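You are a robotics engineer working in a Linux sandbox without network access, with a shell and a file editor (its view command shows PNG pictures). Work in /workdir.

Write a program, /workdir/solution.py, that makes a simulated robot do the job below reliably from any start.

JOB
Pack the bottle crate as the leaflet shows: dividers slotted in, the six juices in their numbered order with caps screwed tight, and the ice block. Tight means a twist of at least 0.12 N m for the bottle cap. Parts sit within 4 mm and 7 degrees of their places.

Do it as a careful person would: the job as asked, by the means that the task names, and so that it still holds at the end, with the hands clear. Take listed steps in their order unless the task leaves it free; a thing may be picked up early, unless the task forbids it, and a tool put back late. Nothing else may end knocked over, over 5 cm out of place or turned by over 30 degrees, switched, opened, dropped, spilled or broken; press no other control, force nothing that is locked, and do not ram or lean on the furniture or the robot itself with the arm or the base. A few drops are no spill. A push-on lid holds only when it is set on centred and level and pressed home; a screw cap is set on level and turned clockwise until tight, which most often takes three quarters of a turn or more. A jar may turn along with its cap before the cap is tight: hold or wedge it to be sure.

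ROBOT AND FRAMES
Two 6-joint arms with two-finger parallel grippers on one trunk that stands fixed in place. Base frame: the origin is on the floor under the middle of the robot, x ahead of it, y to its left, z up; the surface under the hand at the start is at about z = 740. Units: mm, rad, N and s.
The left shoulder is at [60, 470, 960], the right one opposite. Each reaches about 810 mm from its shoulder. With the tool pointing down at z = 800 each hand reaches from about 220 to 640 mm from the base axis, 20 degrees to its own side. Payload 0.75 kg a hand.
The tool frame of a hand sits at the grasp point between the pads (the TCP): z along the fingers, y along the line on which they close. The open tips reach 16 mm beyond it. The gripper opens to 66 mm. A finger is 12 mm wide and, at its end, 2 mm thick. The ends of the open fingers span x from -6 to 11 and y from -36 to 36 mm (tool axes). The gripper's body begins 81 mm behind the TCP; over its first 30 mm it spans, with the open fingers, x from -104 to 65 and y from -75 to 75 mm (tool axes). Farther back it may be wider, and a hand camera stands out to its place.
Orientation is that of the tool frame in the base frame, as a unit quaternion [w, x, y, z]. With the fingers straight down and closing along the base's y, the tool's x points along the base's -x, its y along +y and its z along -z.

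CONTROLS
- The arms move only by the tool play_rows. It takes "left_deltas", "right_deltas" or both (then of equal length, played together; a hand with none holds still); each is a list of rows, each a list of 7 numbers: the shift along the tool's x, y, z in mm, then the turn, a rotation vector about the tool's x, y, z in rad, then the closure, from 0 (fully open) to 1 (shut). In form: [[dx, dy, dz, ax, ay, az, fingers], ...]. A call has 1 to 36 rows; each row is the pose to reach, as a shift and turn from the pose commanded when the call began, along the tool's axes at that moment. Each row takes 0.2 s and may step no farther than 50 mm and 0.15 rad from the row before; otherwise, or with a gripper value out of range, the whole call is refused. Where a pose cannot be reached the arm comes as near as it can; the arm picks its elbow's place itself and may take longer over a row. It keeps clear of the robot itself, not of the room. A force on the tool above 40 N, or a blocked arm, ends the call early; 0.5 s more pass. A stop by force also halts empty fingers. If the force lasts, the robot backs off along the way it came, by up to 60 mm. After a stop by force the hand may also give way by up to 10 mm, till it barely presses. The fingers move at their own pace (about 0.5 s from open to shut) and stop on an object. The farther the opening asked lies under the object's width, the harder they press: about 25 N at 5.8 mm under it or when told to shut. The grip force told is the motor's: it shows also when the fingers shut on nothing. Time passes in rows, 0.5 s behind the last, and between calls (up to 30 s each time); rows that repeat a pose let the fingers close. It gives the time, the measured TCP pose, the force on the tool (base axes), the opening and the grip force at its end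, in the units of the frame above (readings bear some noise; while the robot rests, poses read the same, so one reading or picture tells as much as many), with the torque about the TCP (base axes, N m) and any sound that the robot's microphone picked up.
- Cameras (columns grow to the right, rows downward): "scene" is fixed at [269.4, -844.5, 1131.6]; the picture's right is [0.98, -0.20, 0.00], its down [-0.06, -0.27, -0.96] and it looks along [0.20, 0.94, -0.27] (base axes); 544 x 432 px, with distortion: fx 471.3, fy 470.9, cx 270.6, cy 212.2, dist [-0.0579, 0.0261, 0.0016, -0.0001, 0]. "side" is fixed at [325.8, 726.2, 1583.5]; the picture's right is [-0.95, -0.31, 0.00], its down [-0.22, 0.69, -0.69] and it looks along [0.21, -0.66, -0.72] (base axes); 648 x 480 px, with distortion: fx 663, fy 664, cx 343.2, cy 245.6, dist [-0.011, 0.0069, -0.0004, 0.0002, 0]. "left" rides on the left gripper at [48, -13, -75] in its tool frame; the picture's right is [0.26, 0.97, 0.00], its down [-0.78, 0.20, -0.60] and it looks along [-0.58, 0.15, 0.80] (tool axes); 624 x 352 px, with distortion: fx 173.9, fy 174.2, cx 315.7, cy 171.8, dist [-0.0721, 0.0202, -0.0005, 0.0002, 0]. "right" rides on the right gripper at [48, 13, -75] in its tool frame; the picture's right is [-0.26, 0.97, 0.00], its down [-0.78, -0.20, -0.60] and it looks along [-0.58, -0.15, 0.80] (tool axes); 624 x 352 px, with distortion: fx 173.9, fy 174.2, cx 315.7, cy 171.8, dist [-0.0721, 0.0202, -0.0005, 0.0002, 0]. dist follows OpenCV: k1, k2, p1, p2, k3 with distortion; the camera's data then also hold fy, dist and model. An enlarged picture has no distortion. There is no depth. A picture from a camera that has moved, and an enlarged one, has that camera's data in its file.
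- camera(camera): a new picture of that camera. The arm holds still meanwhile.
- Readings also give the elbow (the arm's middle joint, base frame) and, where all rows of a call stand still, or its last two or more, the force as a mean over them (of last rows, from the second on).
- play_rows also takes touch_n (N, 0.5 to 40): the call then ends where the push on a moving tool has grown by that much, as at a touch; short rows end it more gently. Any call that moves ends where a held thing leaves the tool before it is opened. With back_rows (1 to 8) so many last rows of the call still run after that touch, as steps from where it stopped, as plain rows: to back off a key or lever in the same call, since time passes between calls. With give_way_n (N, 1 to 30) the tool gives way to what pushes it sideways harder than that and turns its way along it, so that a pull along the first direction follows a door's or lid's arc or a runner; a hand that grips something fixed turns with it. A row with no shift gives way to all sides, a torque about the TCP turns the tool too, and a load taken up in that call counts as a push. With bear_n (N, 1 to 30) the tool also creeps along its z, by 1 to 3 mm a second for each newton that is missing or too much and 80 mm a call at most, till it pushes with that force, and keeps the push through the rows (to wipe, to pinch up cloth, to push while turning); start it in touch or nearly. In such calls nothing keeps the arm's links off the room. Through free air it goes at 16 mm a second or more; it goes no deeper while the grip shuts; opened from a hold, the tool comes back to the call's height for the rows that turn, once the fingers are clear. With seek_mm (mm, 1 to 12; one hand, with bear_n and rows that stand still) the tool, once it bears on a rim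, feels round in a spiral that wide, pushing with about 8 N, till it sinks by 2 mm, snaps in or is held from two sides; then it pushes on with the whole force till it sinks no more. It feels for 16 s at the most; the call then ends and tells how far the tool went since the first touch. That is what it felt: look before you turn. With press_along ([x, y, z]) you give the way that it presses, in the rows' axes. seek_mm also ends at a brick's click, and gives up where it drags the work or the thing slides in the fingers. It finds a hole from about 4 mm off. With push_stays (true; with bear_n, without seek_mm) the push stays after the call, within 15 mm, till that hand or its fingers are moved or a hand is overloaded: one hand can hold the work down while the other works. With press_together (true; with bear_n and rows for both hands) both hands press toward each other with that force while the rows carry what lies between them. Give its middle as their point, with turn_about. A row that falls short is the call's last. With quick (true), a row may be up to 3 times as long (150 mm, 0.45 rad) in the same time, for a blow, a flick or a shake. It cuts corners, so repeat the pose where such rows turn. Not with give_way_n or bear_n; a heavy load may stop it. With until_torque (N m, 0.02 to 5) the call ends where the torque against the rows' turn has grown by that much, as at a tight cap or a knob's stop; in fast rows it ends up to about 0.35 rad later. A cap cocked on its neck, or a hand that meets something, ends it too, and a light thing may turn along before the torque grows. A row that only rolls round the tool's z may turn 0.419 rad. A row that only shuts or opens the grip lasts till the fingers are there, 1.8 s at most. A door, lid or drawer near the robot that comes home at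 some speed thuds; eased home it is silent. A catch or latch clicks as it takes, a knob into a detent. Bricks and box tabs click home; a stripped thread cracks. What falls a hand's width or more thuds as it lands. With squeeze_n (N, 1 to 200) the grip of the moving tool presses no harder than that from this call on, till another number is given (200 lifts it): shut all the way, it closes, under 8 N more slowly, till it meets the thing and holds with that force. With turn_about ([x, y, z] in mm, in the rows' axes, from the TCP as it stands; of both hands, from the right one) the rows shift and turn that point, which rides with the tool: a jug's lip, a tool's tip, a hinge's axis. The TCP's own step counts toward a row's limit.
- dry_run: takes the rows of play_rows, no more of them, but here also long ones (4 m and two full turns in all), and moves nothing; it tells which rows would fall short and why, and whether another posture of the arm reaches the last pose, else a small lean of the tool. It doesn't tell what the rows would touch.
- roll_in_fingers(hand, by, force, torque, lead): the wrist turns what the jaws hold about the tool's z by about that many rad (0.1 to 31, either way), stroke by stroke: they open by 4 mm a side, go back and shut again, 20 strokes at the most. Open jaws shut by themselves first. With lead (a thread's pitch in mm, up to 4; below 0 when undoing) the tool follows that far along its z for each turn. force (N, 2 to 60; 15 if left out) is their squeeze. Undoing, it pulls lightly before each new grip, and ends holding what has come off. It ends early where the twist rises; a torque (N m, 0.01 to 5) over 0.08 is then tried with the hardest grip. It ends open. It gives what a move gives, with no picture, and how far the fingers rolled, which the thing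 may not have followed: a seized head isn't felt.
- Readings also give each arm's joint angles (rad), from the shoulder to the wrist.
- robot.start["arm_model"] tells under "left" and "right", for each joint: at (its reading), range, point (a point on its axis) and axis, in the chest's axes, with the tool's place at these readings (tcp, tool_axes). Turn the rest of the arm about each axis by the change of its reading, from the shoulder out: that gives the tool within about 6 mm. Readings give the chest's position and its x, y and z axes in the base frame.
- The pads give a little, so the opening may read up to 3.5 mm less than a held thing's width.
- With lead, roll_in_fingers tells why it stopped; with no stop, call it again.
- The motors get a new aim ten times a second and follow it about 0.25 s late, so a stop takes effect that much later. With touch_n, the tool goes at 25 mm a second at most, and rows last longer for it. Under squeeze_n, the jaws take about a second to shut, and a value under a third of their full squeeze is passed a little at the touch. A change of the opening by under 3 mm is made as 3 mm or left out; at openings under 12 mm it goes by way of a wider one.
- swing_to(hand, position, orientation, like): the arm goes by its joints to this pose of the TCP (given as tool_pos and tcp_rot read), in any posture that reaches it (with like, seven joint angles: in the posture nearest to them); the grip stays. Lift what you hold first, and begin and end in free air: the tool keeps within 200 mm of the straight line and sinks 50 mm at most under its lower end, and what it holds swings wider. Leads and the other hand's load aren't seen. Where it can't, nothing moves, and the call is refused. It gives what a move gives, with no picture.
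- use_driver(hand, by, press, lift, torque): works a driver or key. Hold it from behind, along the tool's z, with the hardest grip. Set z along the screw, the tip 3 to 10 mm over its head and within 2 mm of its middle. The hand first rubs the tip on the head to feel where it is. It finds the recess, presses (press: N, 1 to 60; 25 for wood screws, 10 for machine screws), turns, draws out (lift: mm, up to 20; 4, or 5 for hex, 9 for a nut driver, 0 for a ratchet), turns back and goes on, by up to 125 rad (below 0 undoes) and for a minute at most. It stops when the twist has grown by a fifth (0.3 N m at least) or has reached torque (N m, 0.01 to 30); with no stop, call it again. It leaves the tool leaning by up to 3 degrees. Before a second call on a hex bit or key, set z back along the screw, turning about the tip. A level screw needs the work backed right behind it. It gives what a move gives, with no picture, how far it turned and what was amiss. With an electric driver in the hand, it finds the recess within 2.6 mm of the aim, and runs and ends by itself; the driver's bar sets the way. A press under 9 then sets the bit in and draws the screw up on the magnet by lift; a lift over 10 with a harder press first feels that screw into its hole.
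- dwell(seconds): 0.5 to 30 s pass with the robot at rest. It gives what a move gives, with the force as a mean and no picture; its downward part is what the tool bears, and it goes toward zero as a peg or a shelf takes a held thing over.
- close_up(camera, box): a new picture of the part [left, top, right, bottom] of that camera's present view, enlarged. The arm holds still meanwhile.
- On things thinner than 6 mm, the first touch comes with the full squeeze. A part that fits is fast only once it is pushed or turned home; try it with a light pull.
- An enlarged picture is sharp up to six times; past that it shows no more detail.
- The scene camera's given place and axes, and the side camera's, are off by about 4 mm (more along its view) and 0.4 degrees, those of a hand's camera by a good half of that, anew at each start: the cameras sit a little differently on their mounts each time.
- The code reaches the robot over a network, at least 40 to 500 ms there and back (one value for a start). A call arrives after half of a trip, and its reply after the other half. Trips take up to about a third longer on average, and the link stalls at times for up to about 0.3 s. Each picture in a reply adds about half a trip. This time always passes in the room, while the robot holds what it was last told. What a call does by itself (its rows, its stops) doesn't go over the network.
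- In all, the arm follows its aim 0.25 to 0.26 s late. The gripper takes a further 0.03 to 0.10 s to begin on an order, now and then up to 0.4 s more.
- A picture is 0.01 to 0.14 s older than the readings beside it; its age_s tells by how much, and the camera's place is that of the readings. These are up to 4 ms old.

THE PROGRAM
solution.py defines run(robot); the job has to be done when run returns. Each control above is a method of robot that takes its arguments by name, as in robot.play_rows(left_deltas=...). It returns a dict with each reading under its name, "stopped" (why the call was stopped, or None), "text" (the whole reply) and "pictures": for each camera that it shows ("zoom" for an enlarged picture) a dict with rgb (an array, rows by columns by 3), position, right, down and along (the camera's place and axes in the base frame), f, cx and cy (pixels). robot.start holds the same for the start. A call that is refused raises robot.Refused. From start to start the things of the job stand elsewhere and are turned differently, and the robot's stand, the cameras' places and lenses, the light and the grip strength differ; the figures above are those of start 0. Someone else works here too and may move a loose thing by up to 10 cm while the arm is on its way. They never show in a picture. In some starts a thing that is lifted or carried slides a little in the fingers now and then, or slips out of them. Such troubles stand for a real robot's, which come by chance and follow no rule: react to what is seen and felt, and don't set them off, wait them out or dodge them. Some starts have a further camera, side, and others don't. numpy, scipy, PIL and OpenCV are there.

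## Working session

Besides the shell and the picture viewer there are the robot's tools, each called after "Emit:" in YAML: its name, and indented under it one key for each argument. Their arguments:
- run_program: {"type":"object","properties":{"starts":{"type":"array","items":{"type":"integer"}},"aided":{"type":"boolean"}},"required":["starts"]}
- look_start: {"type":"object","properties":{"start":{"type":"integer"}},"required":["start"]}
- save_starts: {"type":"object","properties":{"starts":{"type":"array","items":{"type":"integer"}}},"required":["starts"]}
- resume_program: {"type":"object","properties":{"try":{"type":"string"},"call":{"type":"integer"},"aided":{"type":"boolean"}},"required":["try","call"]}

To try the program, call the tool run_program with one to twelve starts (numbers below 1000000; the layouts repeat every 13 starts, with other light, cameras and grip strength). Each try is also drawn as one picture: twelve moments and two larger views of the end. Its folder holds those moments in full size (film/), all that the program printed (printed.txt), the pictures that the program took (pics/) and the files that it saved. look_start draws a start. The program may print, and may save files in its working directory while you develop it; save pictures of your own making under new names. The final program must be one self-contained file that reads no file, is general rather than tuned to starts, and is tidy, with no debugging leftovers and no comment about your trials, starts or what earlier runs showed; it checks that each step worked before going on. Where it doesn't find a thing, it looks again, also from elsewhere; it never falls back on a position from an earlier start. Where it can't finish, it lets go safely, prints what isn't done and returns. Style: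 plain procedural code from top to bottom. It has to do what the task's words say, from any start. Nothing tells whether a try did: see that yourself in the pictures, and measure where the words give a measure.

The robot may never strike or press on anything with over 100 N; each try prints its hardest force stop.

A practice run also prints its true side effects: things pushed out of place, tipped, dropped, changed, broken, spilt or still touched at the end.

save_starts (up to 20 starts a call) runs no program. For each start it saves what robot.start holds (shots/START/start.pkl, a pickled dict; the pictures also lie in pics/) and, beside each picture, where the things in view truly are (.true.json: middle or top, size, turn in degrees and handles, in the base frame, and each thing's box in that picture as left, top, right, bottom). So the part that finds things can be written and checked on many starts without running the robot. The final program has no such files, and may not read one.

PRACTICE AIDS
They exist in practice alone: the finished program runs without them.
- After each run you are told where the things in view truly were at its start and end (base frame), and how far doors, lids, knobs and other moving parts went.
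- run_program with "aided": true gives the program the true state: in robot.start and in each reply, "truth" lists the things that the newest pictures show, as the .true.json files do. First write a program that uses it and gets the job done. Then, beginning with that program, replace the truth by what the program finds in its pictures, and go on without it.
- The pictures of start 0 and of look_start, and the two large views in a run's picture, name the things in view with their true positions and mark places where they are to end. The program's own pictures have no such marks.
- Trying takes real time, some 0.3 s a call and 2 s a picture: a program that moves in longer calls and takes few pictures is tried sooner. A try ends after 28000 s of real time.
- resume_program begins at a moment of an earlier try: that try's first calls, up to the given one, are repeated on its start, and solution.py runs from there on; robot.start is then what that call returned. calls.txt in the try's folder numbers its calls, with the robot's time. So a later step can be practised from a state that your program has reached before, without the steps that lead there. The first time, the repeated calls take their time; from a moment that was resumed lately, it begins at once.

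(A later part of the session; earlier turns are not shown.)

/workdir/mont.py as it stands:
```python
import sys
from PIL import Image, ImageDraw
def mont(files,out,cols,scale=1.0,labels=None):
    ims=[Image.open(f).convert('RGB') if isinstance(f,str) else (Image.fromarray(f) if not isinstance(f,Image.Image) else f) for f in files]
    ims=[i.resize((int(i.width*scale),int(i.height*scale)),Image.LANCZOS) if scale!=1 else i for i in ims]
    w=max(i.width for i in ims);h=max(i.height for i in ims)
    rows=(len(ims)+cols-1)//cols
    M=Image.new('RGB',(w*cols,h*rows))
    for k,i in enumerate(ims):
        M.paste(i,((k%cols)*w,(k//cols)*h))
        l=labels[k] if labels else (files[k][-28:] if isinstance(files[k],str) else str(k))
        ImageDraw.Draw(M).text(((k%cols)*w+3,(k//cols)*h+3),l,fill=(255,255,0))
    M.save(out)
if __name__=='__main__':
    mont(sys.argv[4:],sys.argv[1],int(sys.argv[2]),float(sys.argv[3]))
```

View /workdir/m.png

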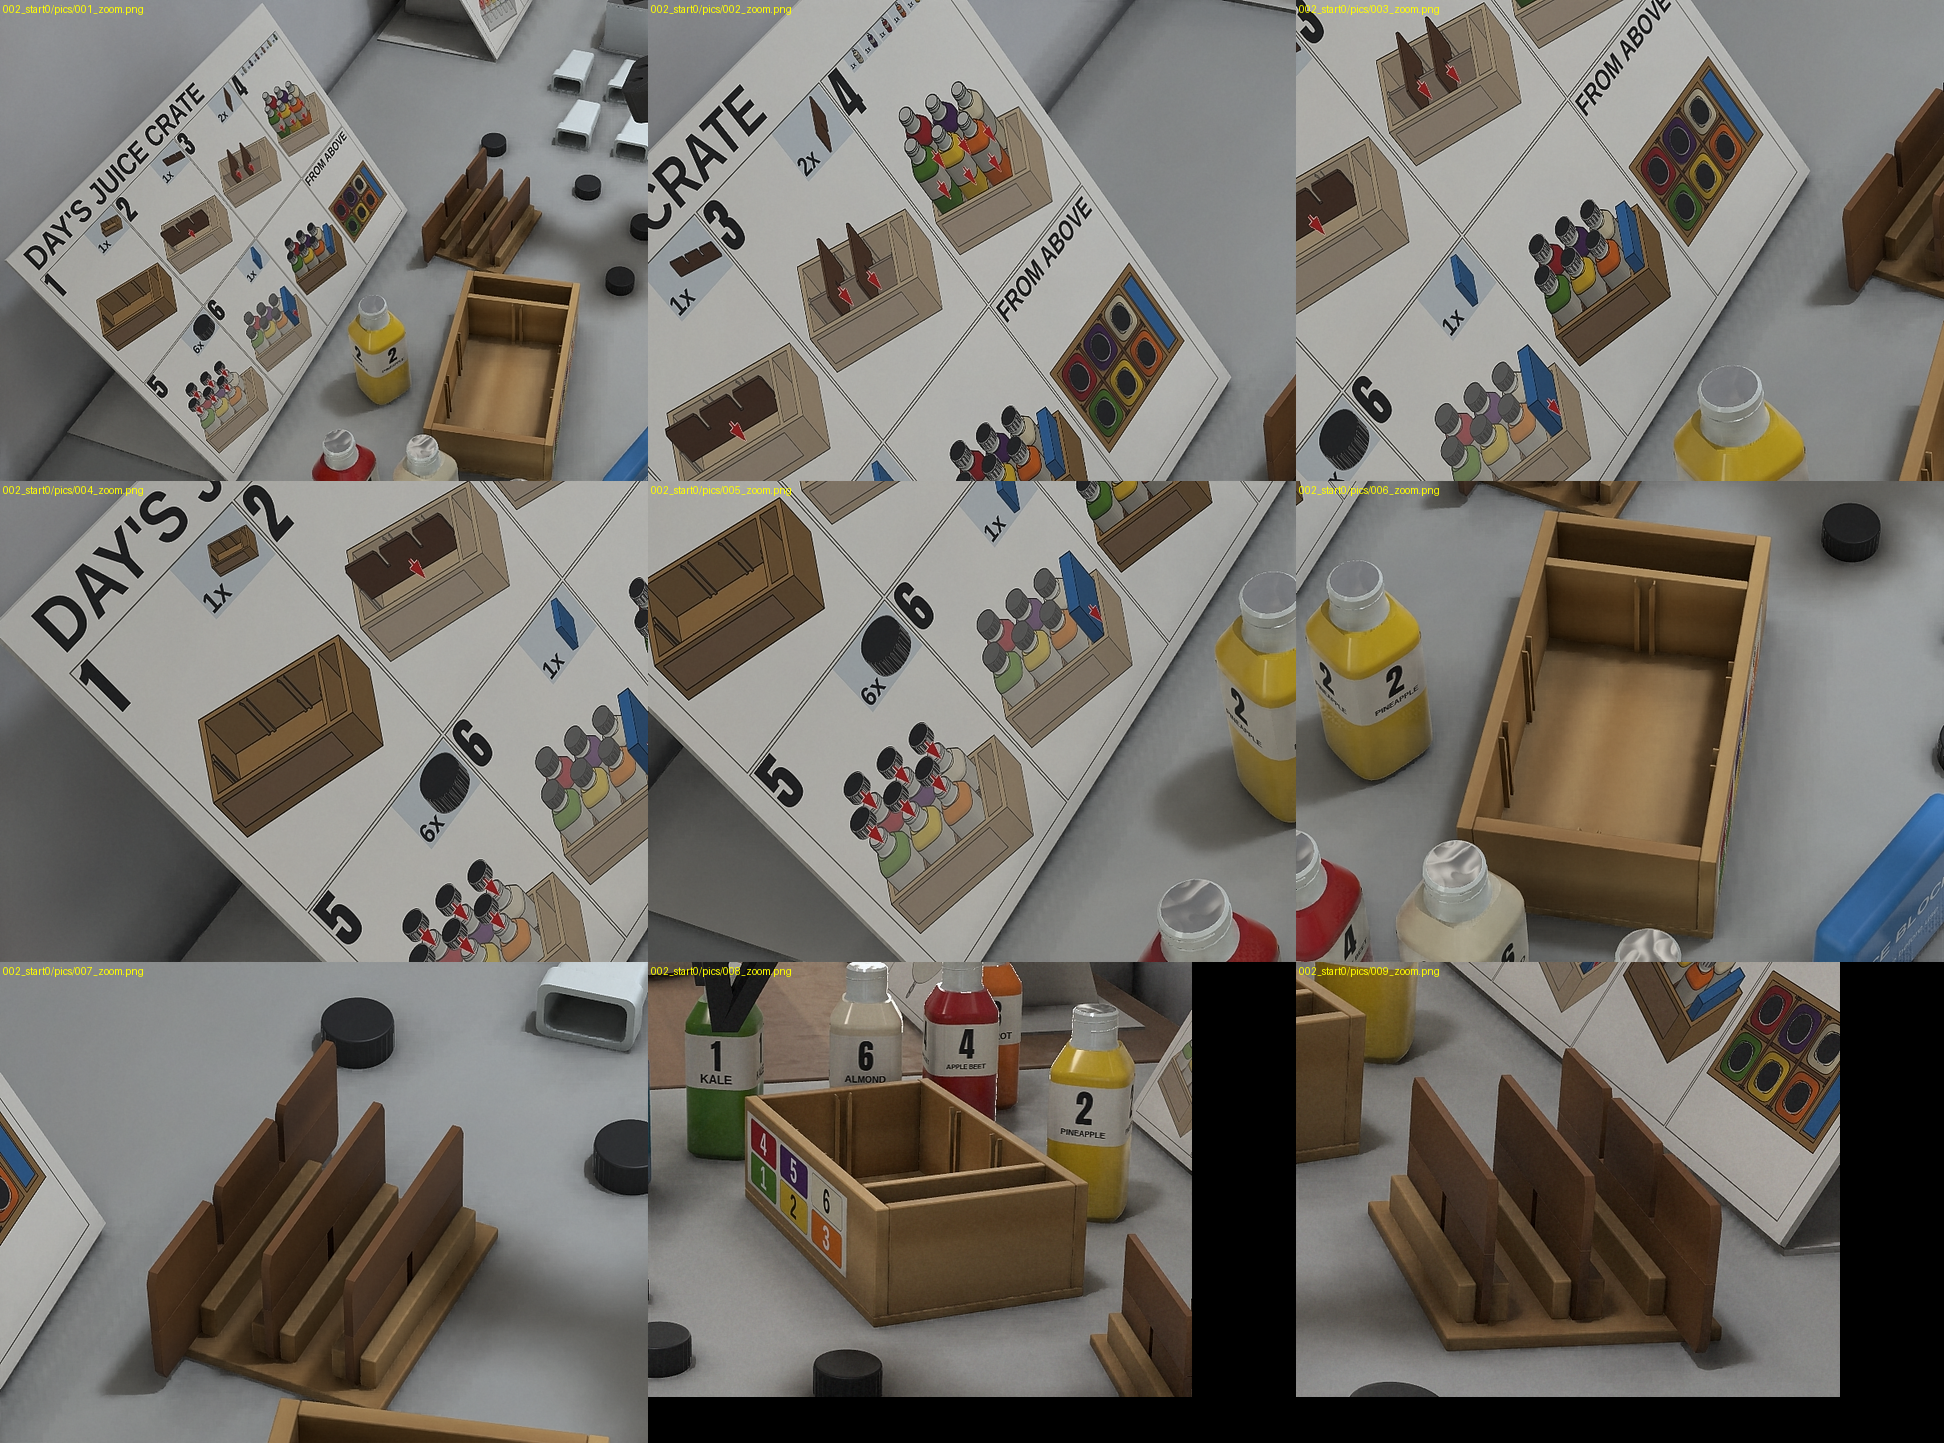

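```bash
cd /workdir; python3 mont.py m.png 4 0.85 shots/{1,2,3,4,5,6,7,8,9,10,11,12}/pics/000_scene.png
cat > dump2.py <<'E'
import pickle,numpy as np
np.set_printoptions(precision=2,suppress=True)
for n in range(20):
    s=pickle.load(open(f'shots/{n}/start.pkl','rb'))
    P=s['pictures']
    print(n,s['left_tool_pos'],s['right_tool_pos'],s['arm_model']['left']['point'][1],s['chest position'],' '.join(f"{c}:{P[c]['rgb'].shape[:2]},{P[c]['f']:.0f}"+(f",{P[c]['position'].round().astype(int)}" if c in('scene','side') else '') for c in P))
E
python3 dump2.py
cat > solution.py <<'E'
import time,os,sys
def run(robot):
    print(os.getcwd(), os.cpu_count(), sys.version)
    def show(r,t0):
        print('--- %.2fs'%(time.time()-t0), list(r['pictures'].keys()) if 'pictures' in r else None, [k for k in r if not k.startswith('left') and not k.startswith('right')]); print(r['text'])
    t0=time.time(); show(robot.play_rows(left_deltas=[[0,0,10*i,0,0,0,0] for i in range(1,4)]),t0)
    t0=time.time(); show(robot.play_rows(left_deltas=[[0,0,0,0,0,0,1]]*3),t0)
    t0=time.time(); show(robot.dry_run(left_deltas=[[-300,-100,100,0,0,0,1]]),t0)
    t0=time.time(); show(robot.camera(camera='left'),t0)
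    t0=time.time(); show(robot.swing_to(hand='left',position=[400,200,1000],orientation=[0,0,1,0]),t0)
    t0=time.time(); show(robot.dwell(seconds=0.5),t0)
    t0=time.time(); show(robot.play_rows(right_deltas=[[0,0,10*i,0,0,0,1] for i in range(1,26)],touch_n=5),t0)
    t0=time.time(); show(robot.play_rows(right_deltas=[[0,0,0,0,0,0,1] for i in range(1,4)]),t0)
    t0=time.time(); show(robot.play_rows(right_deltas=[[0,0,-10*i,0,0,0,1] for i in range(1,4)]),t0)
E
```

```text
0 [312.9, 164.6, 1073.9] [389.2, -148.2, 969.3] [60.0, 470.0, 0.0] [0.0, -0.0, 960.1] scene:(432, 544),471,[ 269 -844 1132] right:(352, 624),174 left:(352, 624),174 side:(480, 648),663,[ 326  726 1584]
1 [379.0, 642.5, 1044.1] [332.1, -254.0, 1091.2] [60.0, 470.0, 0.0] [0.2, -0.1, 960.1] scene:(432, 544),464,[ 238 -836 1200] right:(352, 624),174 left:(352, 624),174 side:(480, 648),663,[-314  979 2310]
2 [340.2, 91.0, 1001.1] [321.7, -145.1, 1028.2] [60.0, 470.0, 0.0] [0.1, 0.0, 960.2] scene:(432, 544),417,[ 238 -939 1071] right:(352, 624),174 left:(352, 624),174 side:(480, 648),663,[ 230  995 1581]
3 [336.9, 103.7, 1004.9] [318.1, -152.2, 1027.4] [60.0, 470.0, 0.0] [-0.2, -0.1, 959.9] scene:(432, 544),465,[ 309 -822 1214] right:(352, 624),174 left:(352, 624),174 side:(480, 648),589,[ 169  655 1407]
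4 [421.0, 204.1, 970.5] [329.0, -126.1, 1004.6] [60.0, 470.0, 0.0] [-0.1, -0.1, 960.2] scene:(432, 544),443,[ 179 -763 1275] right:(352, 624),174 left:(352, 624),174 side:(480, 648),510,[ 575 -495 1643]
5 [271.3, 98.1, 1068.6] [324.5, -137.4, 1045.3] [60.0, 470.0, 0.0] [-0.2, 0.0, 959.9] scene:(432, 544),500,[ 294 -778 1113] right:(352, 624),174 left:(352, 624),174 side:(480, 648),601,[ 267  664 1505]
6 [340.8, 696.8, 966.7] [452.7, -286.5, 993.8] [60.0, 470.0, 0.0] [0.2, 0.1, 959.9] scene:(432, 544),546,[   34 -1149  1334] right:(352, 624),174 left:(352, 624),174 side:(480, 648),470,[  54  662 1814]
7 [308.9, 171.7, 1077.6] [280.5, -65.1, 1050.7] [60.0, 470.0, 0.0] [0.1, -0.0, 960.1] scene:(432, 544),545,[  60 -666 1291] right:(352, 624),174 left:(352, 624),174 side:(480, 648),560,[ 270  743 1592]
8 [333.9, 113.8, 1004.1] [374.1, -184.9, 1004.1] [60.0, 470.0, 0.0] [-0.1, -0.1, 960.0] scene:(432, 544),546,[  53 1062 1350] right:(352, 624),174 left:(352, 624),174 side:(480, 648),446,[ 622 -534 1660]
9 [448.8, 362.4, 1048.6] [349.5, -37.2, 967.6] [60.0, 470.0, 0.0] [-0.1, 0.2, 960.0] scene:(432, 544),546,[ 222 -742 1067] right:(352, 624),174 left:(352, 624),174 side:(480, 648),663,[-302 -601 2254]
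10 [356.8, 218.2, 1071.8] [346.4, -63.4, 1003.6] [60.0, 470.0, 0.0] [0.0, 0.0, 959.9] scene:(432, 544),546,[ 325 -712 1139] right:(352, 624),174 left:(352, 624),174 side:(480, 648),561,[ 350  708 1492]
11 [338.8, 97.7, 1026.6] [454.8, -331.8, 1013.6] [60.0, 470.0, 0.0] [0.1, -0.1, 960.0] scene:(432, 544),468,[ 312 -872 1156] right:(352, 624),174 left:(352, 624),174 side:(480, 648),513,[ 781 -656 1469]
12 [337.1, 104.7, 1014.5] [371.9, -189.2, 1012.5] [60.0, 470.0, 0.0] [-0.2, -0.1, 959.9] scene:(432, 544),546,[  214 -1112  1400] right:(352, 624),174 left:(352, 624),174 side:(480, 648),490,[ 819 -485 1569]
13 [373.4, 185.9, 1004.1] [389.7, -146.7, 969.4] [60.0, 470.0, 0.0] [-0.1, -0.1, 960.1] scene:(432, 544),546,[ -91 1129 1449] right:(352, 624),174 left:(352, 624),174 side:(480, 648),572,[  32 -398 1660]
14 [347.9, 52.0, 969.0] [372.8, -313.9, 1092.6] [60.0, 470.0, 0.0] [0.0, -0.0, 959.9] scene:(432, 544),546,[  100 -1209  1154] right:(352, 624),174 left:(352, 624),174 side:(480, 648),663,[ 797  902 1577]
15 [340.1, 92.7, 1031.1] [325.5, -135.7, 1025.3] [60.0, 470.0, 0.0] [-0.1, 0.1, 960.2] scene:(432, 544),447,[ 140 -843 1289] right:(352, 624),174 left:(352, 624),174 side:(480, 648),573,[ 268  687 1417]
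16 [273.3, 94.0, 1079.2] [306.0, -176.9, 1097.1] [60.0, 470.0, 0.0] [0.2, -0.2, 960.0] scene:(432, 544),460,[  76 -759 1173] right:(352, 624),174 left:(352, 624),174 side:(480, 648),562,[ 255  628 1482]
17 [403.3, 241.5, 1023.4] [347.9, -687.4, 960.7] [60.0, 470.0, 0.0] [-0.0, -0.2, 959.7] scene:(432, 544),401,[  50  730 1203] right:(352, 624),174 left:(352, 624),174 side:(480, 648),449,[ 114 -846 1590]
18 [381.2, 168.6, 992.2] [325.6, -134.0, 1018.8] [60.0, 470.0, 0.0] [-0.0, -0.0, 959.9] scene:(432, 544),546,[  54 -661 1206] right:(352, 624),174 left:(352, 624),174 side:(480, 648),663,[ 222 1093 1501]
19 [266.5, 113.3, 1064.3] [267.9, -107.3, 1074.8] [60.0, 470.0, 0.0] [0.1, 0.1, 960.1] scene:(432, 544),546,[  -64 -1105  1411] right:(352, 624),174 left:(352, 624),174 side:(480, 648),558,[ 287 -610 1638]
```

View /workdir/m.png

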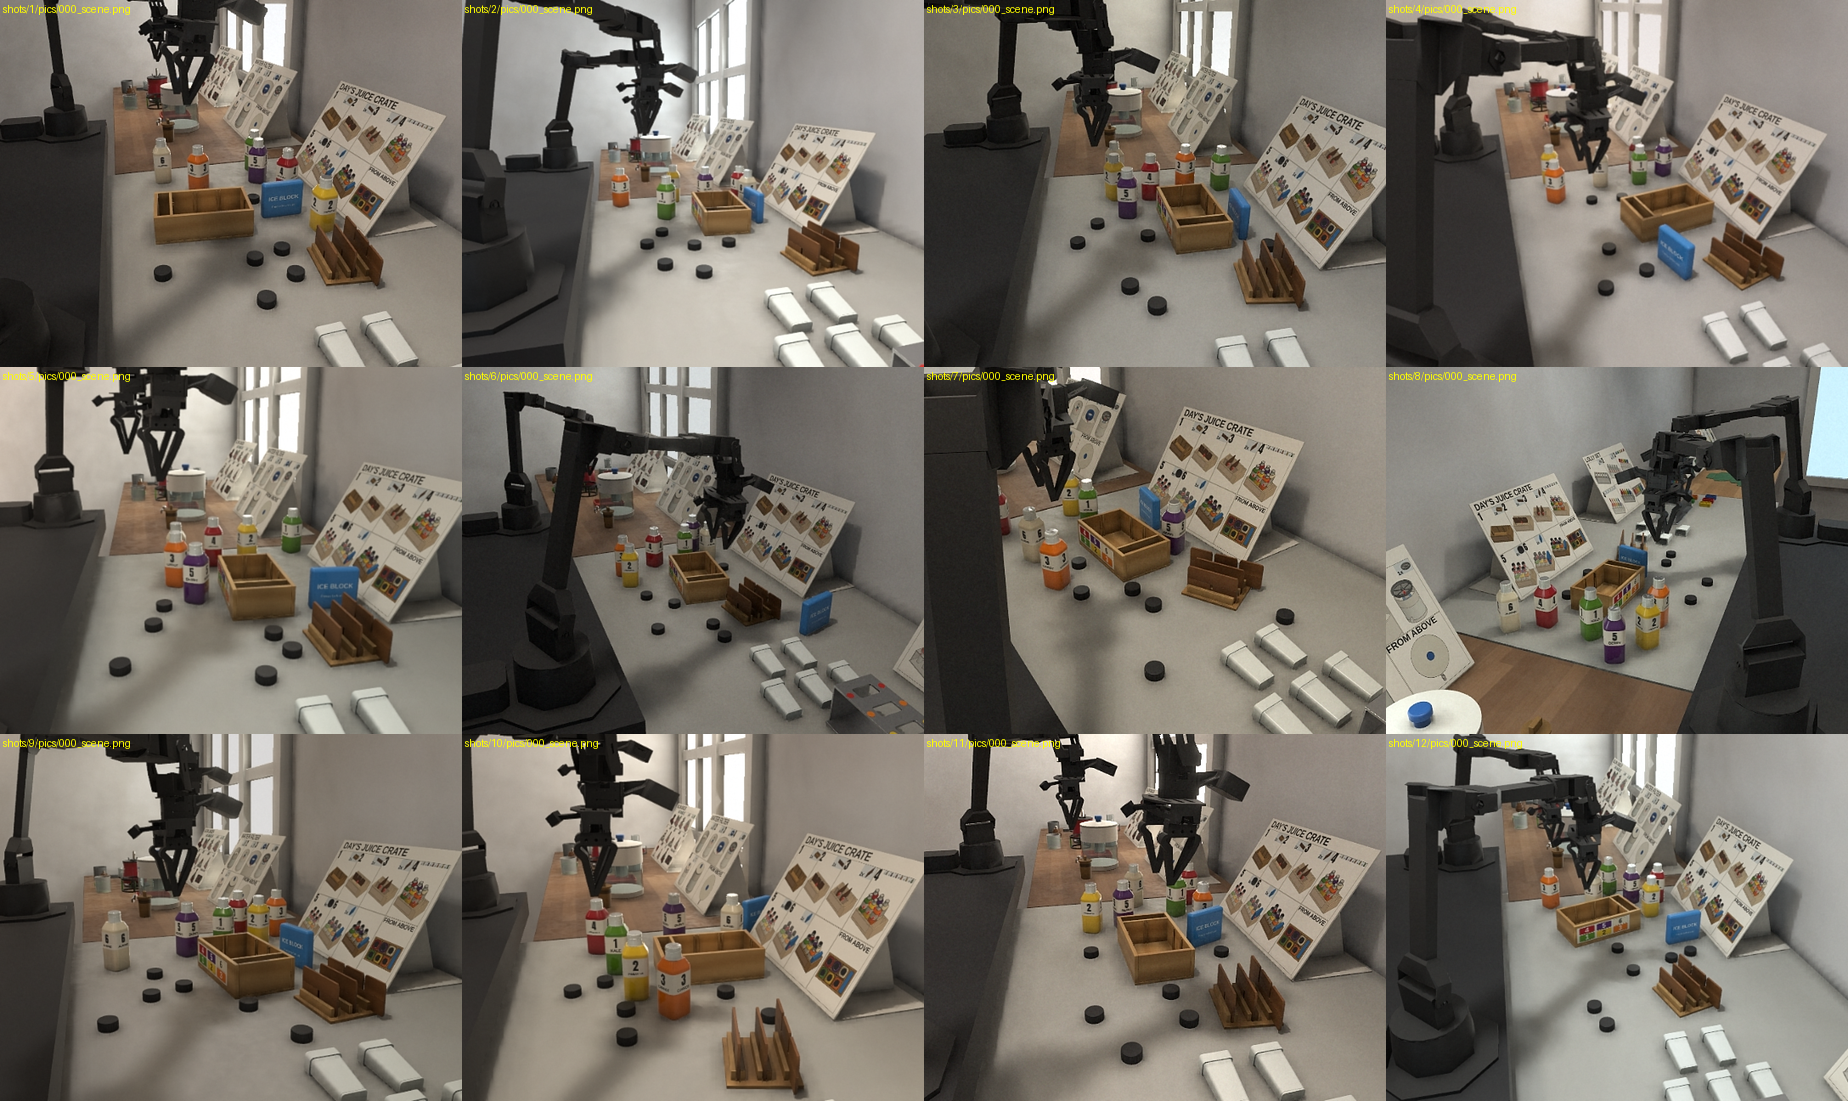

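Emit:
run_program:
  starts: [0]

```text
start 0: the program ran to its end; ended at 19 s after 9 calls; force stops 0; side effects: none; picture: runs/003_start0/film.png
truly, at the start (base frame, mm): bottle crate middle [534.0, 115.0, 773.0], turned -81.0 degrees; long divider middle [673.0, -109.0, 775.0], turned -97.0 degrees; short divider middle [601.0, -100.0, 775.0], turned -97.0 degrees; short divider middle [637.0, -104.0, 775.0], turned -97.0 degrees; ice block middle [375.0, 202.0, 784.0], turned 69.0 degrees; juice bottle middle [460.0, 304.0, 804.0], turned -113.0 degrees; juice bottle middle [659.0, 149.0, 804.0], turned -120.0 degrees; juice bottle middle [662.0, 376.0, 804.0], turned 92.0 degrees; juice bottle middle [623.0, 304.0, 804.0], turned -6.0 degrees; juice bottle middle [303.0, 249.0, 804.0], turned -87.0 degrees; juice bottle middle [552.0, 287.0, 804.0], turned -13.0 degrees; bottle cap middle [452.0, -168.0, 748.0], turned -1.0 degrees; bottle cap middle [372.0, -19.0, 748.0], turned 37.0 degrees; bottle cap middle [361.0, 62.0, 748.0], turned 12.0 degrees; bottle cap middle [678.0, -262.0, 748.0], turned -79.0 degrees; bottle cap middle [536.0, -217.0, 748.0], turned 158.0 degrees
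truly, at the end (base frame, mm): bottle crate middle [534.0, 115.0, 773.0], turned -81.0 degrees; long divider middle [673.0, -109.0, 775.0], turned -97.0 degrees; short divider middle [601.0, -100.0, 775.0], turned -97.0 degrees; short divider middle [637.0, -104.0, 775.0], turned -97.0 degrees; ice block middle [375.0, 202.0, 784.0], turned 69.0 degrees; juice bottle middle [460.0, 304.0, 804.0], turned -113.0 degrees; juice bottle middle [659.0, 149.0, 804.0], turned -120.0 degrees; juice bottle middle [662.0, 376.0, 804.0], turned 92.0 degrees; juice bottle middle [623.0, 304.0, 804.0], turned -6.0 degrees; juice bottle middle [303.0, 249.0, 804.0], turned -87.0 degrees; juice bottle middle [552.0, 287.0, 804.0], turned -13.0 degrees; bottle cap middle [452.0, -168.0, 748.0], turned -1.0 degrees; bottle cap middle [372.0, -19.0, 748.0], turned 37.0 degrees; bottle cap middle [361.0, 62.0, 748.0], turned 12.0 degrees; bottle cap middle [678.0, -262.0, 748.0], turned -79.0 degrees; bottle cap middle [536.0, -217.0, 748.0], turned 158.0 degrees
eft_joint angles: [0.672, 0.272, 0.0, 1.429, -0.002, 1.459, 0.675]
left_elbow: [168.0, 384.0, 1232.9]
right_tool_pos: [390.6, -147.6, 755.1]
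right_tcp_rot: [-0.002, -0.002, 1.0, -0.003]
right_contact_force: [-1.5, -3.0, 1.5]
right_moment: [0.05, -0.12, 0.0]
right_width: 0.0
right_grip_force: 19.5
right_joint angles: [0.773, 0.693, 0.0, 1.597, 0.0, 0.857, 0.77]
right_elbow: [230.0, -303.9, 1152.9]
right joints allow a turn about the tool's z of: [2.269, -3.84]
chest position: [0.0, -0.0, 960.1]
chest axes: [[1.0, 0.0, 0.0001], [0.0, 1.0, 0.0], [-0.0001, 0.0, 1.0]]
stopped in row 23 (right hand): the force on the tool changed by as much as was asked; the commanded pose now lies on the row's line, as far along as the tool got
--- 2.28s [] ['stopped', 'text', 't', 'chest position', 'chest axes', 'pictures']
t: 17.2
left_tool_pos: [398.0, 201.9, 994.1]
left_tcp_rot: [-0.007, -0.002, 1.0, 0.007]
left_contact_force: [-0.4, 0.7, -0.2]
left_mean force: [-0.31, 0.26, -0.27]
left_moment: [-0.07, -0.07, -0.01]
left_width: 0.0
left_grip_force: 19.6
left_joint angles: [0.672, 0.272, 0.0, 1.429, -0.002, 1.459, 0.675]
left_elbow: [168.0, 384.0, 1232.9]
right_tool_pos: [390.6, -147.6, 755.1]
right_tcp_rot: [-0.002, -0.002, 1.0, -0.003]
right_contact_force: [-1.5, -0.8, 0.5]
right_mean force: [-1.32, -1.2, 0.79]
right_moment: [0.02, -0.07, -0.01]
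right_width: 0.0
right_grip_force: 19.0
right_joint angles: [0.773, 0.693, 0.0, 1.597, 0.0, 0.857, 0.77]
right_elbow: [230.0, -303.9, 1152.9]
right joints allow a turn about the tool's z of: [2.269, -3.84]
chest position: [0.0, -0.0, 960.1]
chest axes: [[1.0, 0.0, 0.0], [0.0, 1.0, 0.0], [0.0, 0.0, 1.0]]
--- 1.59s [] ['stopped', 'text', 't', 'chest position', 'chest axes', 'pictures']
t: 18.5
left_tool_pos: [397.9, 201.8, 994.2]
left_tcp_rot: [-0.007, -0.002, 1.0, 0.007]
left_contact_force: [-0.2, 1.0, -0.7]
left_moment: [-0.06, -0.04, 0.0]
left_width: 0.0
left_grip_force: 19.3
left_joint angles: [0.672, 0.272, 0.0, 1.429, -0.002, 1.459, 0.675]
left_elbow: [168.0, 384.0, 1232.9]
right_tool_pos: [388.1, -149.8, 776.0]
right_tcp_rot: [-0.008, -0.002, 1.0, -0.008]
right_contact_force: [2.8, 1.5, -2.9]
right_moment: [0.12, -0.13, -0.02]
right_width: 0.0
right_grip_force: 19.3
right_joint angles: [0.773, 0.649, 0.0, 1.597, 0.0, 0.918, 0.77]
right_elbow: [224.1, -310.0, 1163.1]
right joints allow a turn about the tool's z of: [2.269, -3.84]
chest position: [0.0, -0.0, 960.1]
chest axes: [[1.0, 0.0, 0.0], [0.0, 1.0, 0.0], [0.0, 0.0, 1.0]]
```

```bash
cd /workdir; grep -v -E "^(right_|chest|left_elbow|left_moment)" runs/003_start0/printed.txt | head -90; cat runs/003_start0/calls.txt
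```

```text
/workdir/runs/003_start0 2 3.13.15 (main, Aug  5 2026, 12:25:43) [GCC 15.3.0]
--- 1.67s [] ['stopped', 'text', 't', 'chest position', 'chest axes', 'pictures']
t: 1.4
left_tool_pos: [314.0, 164.6, 1044.4]
left_tcp_rot: [-0.004, 0.001, 1.0, 0.008]
left_contact_force: [2.5, -3.4, 1.7]
left_width: 66.0
left_grip_force: 0.1
left_joint angles: [0.88, 0.14, 0.0, 1.447, -0.003, 1.573, 0.876]
left joints allow a turn about the tool's z of: [3.84, -2.094]
--- 1.81s [] ['stopped', 'text', 't', 'chest position', 'chest axes', 'pictures']
t: 3.1
left_tool_pos: [313.7, 164.0, 1042.6]
left_tcp_rot: [-0.004, 0.001, 1.0, 0.006]
left_contact_force: [2.1, -2.4, 0.4]
left_mean force: [1.67, -1.94, 0.77]
left_width: 0.0
left_grip_force: 19.3
left_joint angles: [0.88, 0.14, 0.0, 1.454, -0.002, 1.564, 0.876]
left joints allow a turn about the tool's z of: [3.84, -2.094]
--- 0.40s [] ['stopped', 'text', 'pictures']
left hand would fall short: row 1 (row 1: the arm is stretched; short by 141.0 mm and 0.0 rad; no clear posture reaches the last pose from here)
--- 1.78s ['left'] ['stopped', 'text', 'taken', 'pictures']
taken
--- 1.57s [] ['stopped', 'text', 't', 'chest position', 'chest axes', 'pictures']
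t: 4.7
left_tool_pos: [397.0, 203.6, 993.6]
left_tcp_rot: [-0.009, -0.003, 1.0, 0.009]
left_contact_force: [-3.7, 3.2, -1.6]
left_width: 0.0
left_grip_force: 19.6
left_joint angles: [0.67, 0.269, 0.0, 1.436, -0.002, 1.461, 0.675]
--- 1.29s [] ['stopped', 'text', 't', 'chest position', 'chest axes', 'pictures']
t: 5.9
left_tool_pos: [397.3, 203.1, 993.6]
left_tcp_rot: [-0.008, -0.003, 1.0, 0.009]
left_contact_force: [-4.8, 4.1, -1.4]
left_mean force: [-3.99, 3.49, -1.18]
left_width: 0.0
left_grip_force: 19.5
left_joint angles: [0.67, 0.271, 0.0, 1.435, -0.002, 1.461, 0.675]
--- 9.68s [] ['stopped', 'text', 't', 'chest position', 'chest axes', 'stopped in row 23 (right hand)', 'pictures']
t: 15.9
left_tool_pos: [398.0, 201.9, 994.1]
left_tcp_rot: [-0.006, -0.002, 1.0, 0.007]
left_contact_force: [0.2, 1.1, -0.7]
left_width: 0.0
left_grip_force: 19.3
left_joint angles: [0.672, 0.272, 0.0, 1.429, -0.002, 1.459, 0.675]
right joints allow a turn about the tool's z of: [2.269, -3.84]
stopped in row 23 (right hand): the force on the tool changed by as much as was asked; the commanded pose now lies on the row's line, as far along as the tool got
--- 2.28s [] ['stopped', 'text', 't', 'chest position', 'chest axes', 'pictures']
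t: 17.2
left_tool_pos: [398.0, 201.9, 994.1]
left_tcp_rot: [-0.007, -0.002, 1.0, 0.007]
left_contact_force: [-0.4, 0.7, -0.2]
left_mean force: [-0.31, 0.26, -0.27]
left_width: 0.0
left_grip_force: 19.6
left_joint angles: [0.672, 0.272, 0.0, 1.429, -0.002, 1.459, 0.675]
right joints allow a turn about the tool's z of: [2.269, -3.84]
--- 1.59s [] ['stopped', 'text', 't', 'chest position', 'chest axes', 'pictures']
t: 18.5
left_tool_pos: [397.9, 201.8, 994.2]
left_tcp_rot: [-0.007, -0.002, 1.0, 0.007]
left_contact_force: [-0.2, 1.0, -0.7]
left_width: 0.0
left_grip_force: 19.3
left_joint angles: [0.672, 0.272, 0.0, 1.429, -0.002, 1.459, 0.675]
right joints allow a turn about the tool's z of: [2.269, -3.84]
1 1.4 s play_rows
2 3.1 s play_rows
3 3.3 s dry_run
4 3.5 s camera
5 4.7 s swing_to
6 5.9 s dwell
7 15.9 s play_rows
8 17.2 s play_rows
9 18.5 s play_rows
```

```bash
mkdir -p /workdir/dev && cd /workdir/dev && cat > kin.py <<'E'
import math, pickle
import numpy as np, cv2
from scipy.spatial.transform import Rotation
SIDE={'left':1.0,'right':-1.0}
UPPER,BEND,FORE,HAND=305.85,0.19595,300.0,199.7
QLO=np.array([-3.054,-1.815,0.035,-3.054,-1.832,-3.054]);QHI=np.array([3.054,1.221,3.106,3.054,2.199,3.054])
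def rx(a): c,s=math.cos(a),math.sin(a); return np.array([[1,0,0],[0,c,-s],[0,s,c]])
def ry(a): c,s=math.cos(a),math.sin(a); return np.array([[c,0,s],[0,1,0],[-s,0,c]])
def rz(a): c,s=math.cos(a),math.sin(a); return np.array([[c,-s,0],[s,c,0],[0,0,1]])
def pose(R=None,p=(0,0,0)):
    T=np.eye(4); T[:3,3]=p
    if R is not None: T[:3,:3]=R
    return T
def inv(T): return pose(T[:3,:3].T,-T[:3,:3].T@T[:3,3])
def expr(v): return cv2.Rodrigues(np.asarray(v,float))[0]
def logr(R): return Rotation.from_matrix(R).as_rotvec()
def shoulder(h): return np.array([60,470*SIDE[h],960.0])
def fk(h,q,full=False):
    s=-SIDE[h]
    R1=rz(s*q[0]); e=shoulder(h)+R1@ry(q[1]+BEND)@[0,0,UPPER]
    R3=R1@ry(q[1]+q[2]); w=e+R3[:,2]*FORE
    R=R3@rz(s*q[3])@ry(q[4])@rz(s*q[5])
    T=pose(R,w+R[:,2]*HAND)
    return (T,e,w) if full else T
def ik(h,T,near=None):
    s=-SIDE[h]
    d=T[:3,3]-T[:3,2]*HAND-shoulder(h); r=math.hypot(d[0],d[1]); L=math.hypot(r,d[2])
    if L>UPPER+FORE-0.01 or L<120: return None
    az=math.atan2(d[1],d[0])
    b=math.acos((L*L-UPPER**2-FORE**2)/(2*UPPER*FORE))
    u=math.atan2(r,d[2])-math.atan2(FORE*math.sin(b),UPPER+FORE*math.cos(b))
    M=(rz(az)@ry(u+b)).T@T[:3,:3]
    p=math.acos(max(-1,min(1,M[2,2]))); a=math.atan2(M[1,2],M[0,2]); c=math.atan2(M[2,1],-M[2,0])
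    wrap=lambda x:(x+math.pi)%(2*math.pi)-math.pi
    out=[np.array([s*az,u-BEND,b+BEND,s*a,p,s*c]),np.array([s*az,u-BEND,b+BEND,s*wrap(a+math.pi),-p,s*wrap(c+math.pi)])]
    out=[q for q in out if (q>=QLO).all() and (q<=QHI).all()]
    if not out: return None
    return out[0] if near is None else min(out,key=lambda q:np.abs(q-near).sum())
def read_q(r,h): return np.delete(np.array(r[h+'_joint angles'],float),2)
def read_T(r,h):
    w,x,y,z=r[h+'_tcp_rot']; return pose(Rotation.from_quat([x,y,z,w]).as_matrix(),r[h+'_tool_pos'])
def quat(T): x,y,z,w=Rotation.from_matrix(T[:3,:3]).as_quat(); return [w,x,y,z]
def cam_T(p): 
    U,_,V=np.linalg.svd(np.array([p['right'],p['down'],p['along']],float).T); return pose(U@V,p['position'])
def tool(p,az=0.0,lean=0.0,roll=0.0):
    return pose(rz(az)@ry(math.pi-lean)@rz(roll),p)
if __name__=='__main__':
    np.set_printoptions(precision=3,suppress=True)
    for n in range(0,20,3):
        s=pickle.load(open(f'/workdir/shots/{n}/start.pkl','rb'))
        for h in SIDE:
            q=read_q(s,h); T=read_T(s,h); D=inv(T)@fk(h,q)
            C=inv(T)@cam_T(s['pictures'][h])
            print(n,h,D[:3,3],logr(D[:3,:3]),ik(h,T)-q, C[:3,3],logr(C[:3,:3]),s['pictures'][h]['f'],s['pictures'][h]['cx'])
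E
python3 kin.py
```

```text
0 left [ 0.144 -0.348 -0.288] [0.    0.002 0.002] [-0.    -0.001  0.003 -0.002 -0.003  0.002] [ 47.074 -12.794 -74.884] [-0.544 -0.418  1.265] 173.9 315.7
0 right [ 0.184 -0.109 -0.261] [ 0.001  0.    -0.001] [-0.     0.     0.     0.    -0.001  0.001] [ 47.356  12.231 -75.649] [-0.448 -0.583  1.759] 173.9 315.7
3 left [-0.316 -0.03   0.669] [-0.002  0.001  0.001] [ 0.    -0.002  0.001  0.001 -0.001  0.001] [ 47.191 -13.492 -74.498] [-0.544 -0.42   1.266] 173.9 315.7
3 right [-0.285 -0.101 -0.334] [-0.001  0.001  0.001] [ 0.001 -0.     0.002 -0.001 -0.001  0.   ] [ 47.534  11.972 -75.869] [-0.447 -0.583  1.762] 173.9 315.7
6 left [-0.204 -0.028 -0.073] [0.    0.003 0.002] [-0.001 -0.002  0.003  0.001 -0.003  0.   ] [ 47.429 -11.763 -74.766] [-0.542 -0.417  1.264] 173.9 315.7
6 right [ 0.365 -0.19   0.039] [0.002 0.002 0.001] [-0.    -0.001  0.001  0.001 -0.003 -0.001] [ 47.406  13.133 -75.709] [-0.446 -0.583  1.76 ] 173.9 315.7
9 left [-0.171 -0.056  0.26 ] [ 0.002  0.001 -0.   ] [ 0.001 -0.001  0.001 -0.002 -0.     0.001] [ 47.52  -11.897 -74.339] [-0.543 -0.42   1.263] 173.9 315.7
9 right [0.172 0.227 0.294] [-0.     0.003  0.001] [ 0.    -0.002  0.002 -0.003 -0.002 -0.001] [ 47.374  13.173 -75.448] [-0.447 -0.582  1.76 ] 173.9 315.7
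12 left [ 0.033 -0.075 -0.291] [-0.    -0.001 -0.   ] [-0.     0.     0.001  0.001 -0.001 -0.   ] [ 48.499 -12.193 -74.769] [-0.545 -0.418  1.264] 173.9 315.7
12 right [ 0.088 -0.064  0.572] [0.001 0.002 0.001] [ 0.    -0.001 -0.    -0.001 -0.001 -0.001] [ 48.207  13.131 -75.856] [-0.447 -0.582  1.76 ] 173.9 315.7
15 left [ 0.443  0.075 -0.395] [-0.001  0.002  0.001] [-0.    -0.     0.002 -0.001 -0.003  0.001] [ 47.699 -12.29  -74.778] [-0.542 -0.417  1.265] 173.9 315.7
15 right [ 0.325 -0.179 -0.292] [0.    0.002 0.   ] [ 0.    -0.     0.001 -0.002 -0.003  0.   ] [ 47.702  12.784 -75.284] [-0.446 -0.583  1.759] 173.9 315.7
18 left [ 0.24  -0.012  0.329] [-0.002  0.001 -0.   ] [-0.001 -0.001  0.     0.001 -0.001 -0.001] [ 48.147 -12.044 -74.451] [-0.547 -0.416  1.263] 173.9 315.7
18 right [ 0.134 -0.139  0.587] [0.002 0.004 0.   ] [ 0.001 -0.002  0.001 -0.002 -0.002  0.001] [ 47.451  13.232 -75.558] [-0.448 -0.582  1.759] 173.9 315.7
```

```bash
cd /workdir/dev && cat > exp.py <<'E'
from kin import *
LOG=[]
def cam_in_tool(robot,h): return inv(read_T(robot.start,h))@cam_T(robot.start['pictures'][h])
class S: pass
st=S(); st.cmd={}; st.grip={'left':0,'right':0}; st.r=None; st.n=0
def init(robot):
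    st.r=robot.start; st.robot=robot
    for h in SIDE: st.cmd[h]=read_T(robot.start,h)
def swing(h,T):
    q=ik(h,T,read_q(st.r,h))
    st.r=st.robot.swing_to(hand=h,position=list(T[:3,3]),orientation=quat(T),like=list(np.insert(q,2,0)))
    st.cmd[h]=T
    return st.r
def rows(h,Ts,grip=None,**kw):
    if grip is not None: st.grip[h]=grip
    B=inv(st.cmd[h]); R=[]
    for T in Ts:
        D=B@T; R.append(list(D[:3,3])+list(logr(D[:3,:3]))+[st.grip[h]])
    st.r=st.robot.play_rows(**{h+'_deltas':R},**kw)
    if st.r['stopped']:
        print('stopped:',st.r['stopped'])
        a=st.cmd[h][:3,3]; d=Ts[-1][:3,3]-a
        if np.linalg.norm(d)>1e-6:
            f=np.clip((read_T(st.r,h)[:3,3]-a)@d/(d@d),0,1); st.cmd[h]=pose(Ts[-1][:3,:3],a+f*d)
    else: st.cmd[h]=Ts[-1]
    return st.r
def line(h,T,step=30,astep=0.12,hold=0,**kw):
    A=st.cmd[h]; w=logr(A[:3,:3].T@T[:3,:3]); d=T[:3,3]-A[:3,3]
    n=max(1,int(math.ceil(max(np.linalg.norm(d)/step,np.linalg.norm(w)/astep))))
    return rows(h,[pose(A[:3,:3]@expr(w*i/n),A[:3,3]+d*i/n) for i in range(1,n+1)]+[T]*hold,**kw)
def snap(h,box=None,tag=''):
    r=st.robot.camera(camera=h) if box is None else st.robot.close_up(camera=h,box=[int(b) for b in box])
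    p=list(r['pictures'].values())[0]
    LOG.append(dict(cam=h,pic=p,r={k:v for k,v in st.r.items() if k not in('pictures',)},cmd=dict(st.cmd),tag=tag,truth=r.get('truth')))
    return p
def save(): pickle.dump(LOG,open('log.pkl','wb'))
def proj(p,X):
    C=inv(cam_T(p)); Y=np.asarray(X,float)@C[:3,:3].T+C[:3,3]
    x=Y[...,:2]/Y[...,2:]
    if 'dist' in p:
        k=p['dist']; r2=(x**2).sum(-1,keepdims=True); x=x*(1+k[0]*r2+k[1]*r2*r2)
    return x*p['f']+[p['cx'],p['cy']]
def rep(h,tag=''):
    r=st.r; D=read_T(r,h)
    print(tag,'t',r['t'],'pos',r[h+'_tool_pos'],'err',(D[:3,3]-st.cmd[h][:3,3]).round(1),np.degrees(logr(D[:3,:3]@st.cmd[h][:3,:3].T)).round(1),'F',r[h+'_contact_force'],'M',r[h+'_moment'],'w',r[h+'_width'],'g',r[h+'_grip_force'],[ (k,v) for k,v in r.items() if 'sound' in k])
E
cat > ../solution.py <<'E'
import sys; sys.path.insert(0,'/workdir/dev')
from exp import *
def run(robot):
    init(robot)
    rng=np.random.default_rng(1)
    c=np.array([534,115,790.])
    swing('right',tool([250,-400,1080],0.3))
    for h in ('left','right'):
        C=cam_in_tool(robot,h); n=0
        while n<22:
            az=math.atan2(c[1]-470*SIDE[h],c[0]-60)+rng.uniform(-1,1)
            lean=rng.uniform(-0.4,0.9); roll=rng.uniform(-1.5,1.5)*(n%2)
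            R=tool([0,0,0],az,lean,roll)
            ray=np.array([0,-0.5,1.0]); ray*=rng.uniform(200,340)/np.linalg.norm(ray)
            T=pose(R[:3,:3],c-(R@C@np.append(ray,1))[:3])
            q=ik(h,T)
            if q is None or T[2,3]<930 or T[0,3]>600 or abs(q[3])>1.6 or (T@C)[2,3]<960: continue
            try: swing(h,T)
            except robot.Refused as e: print(e); continue
            st.r=robot.dwell(seconds=0.5)
            rep(h)
            snap(h,[315-140,10,315+140,168]); n+=1
        swing(h,tool([250,400*SIDE[h],1080],-0.3*SIDE[h]))
    for h in SIDE:
        for g in (0,0.5,1):
            rows(h,[st.cmd[h]]*2,grip=g); snap(h,tag='fing'); snap(h,[215,100,415,212],tag='fing')
    for b in ([260,230,410,390],[290,230,400,311],[270,300,390,389],[260,150,380,240],[220,250,330,335],[385,330,505,455]): snap('side',b)
    for b in ([240,205,350,290],[335,240,430,316],[320,190,400,254],[170,185,260,260]): snap('scene',b)
    save()
E
```

```text
(no output)
```

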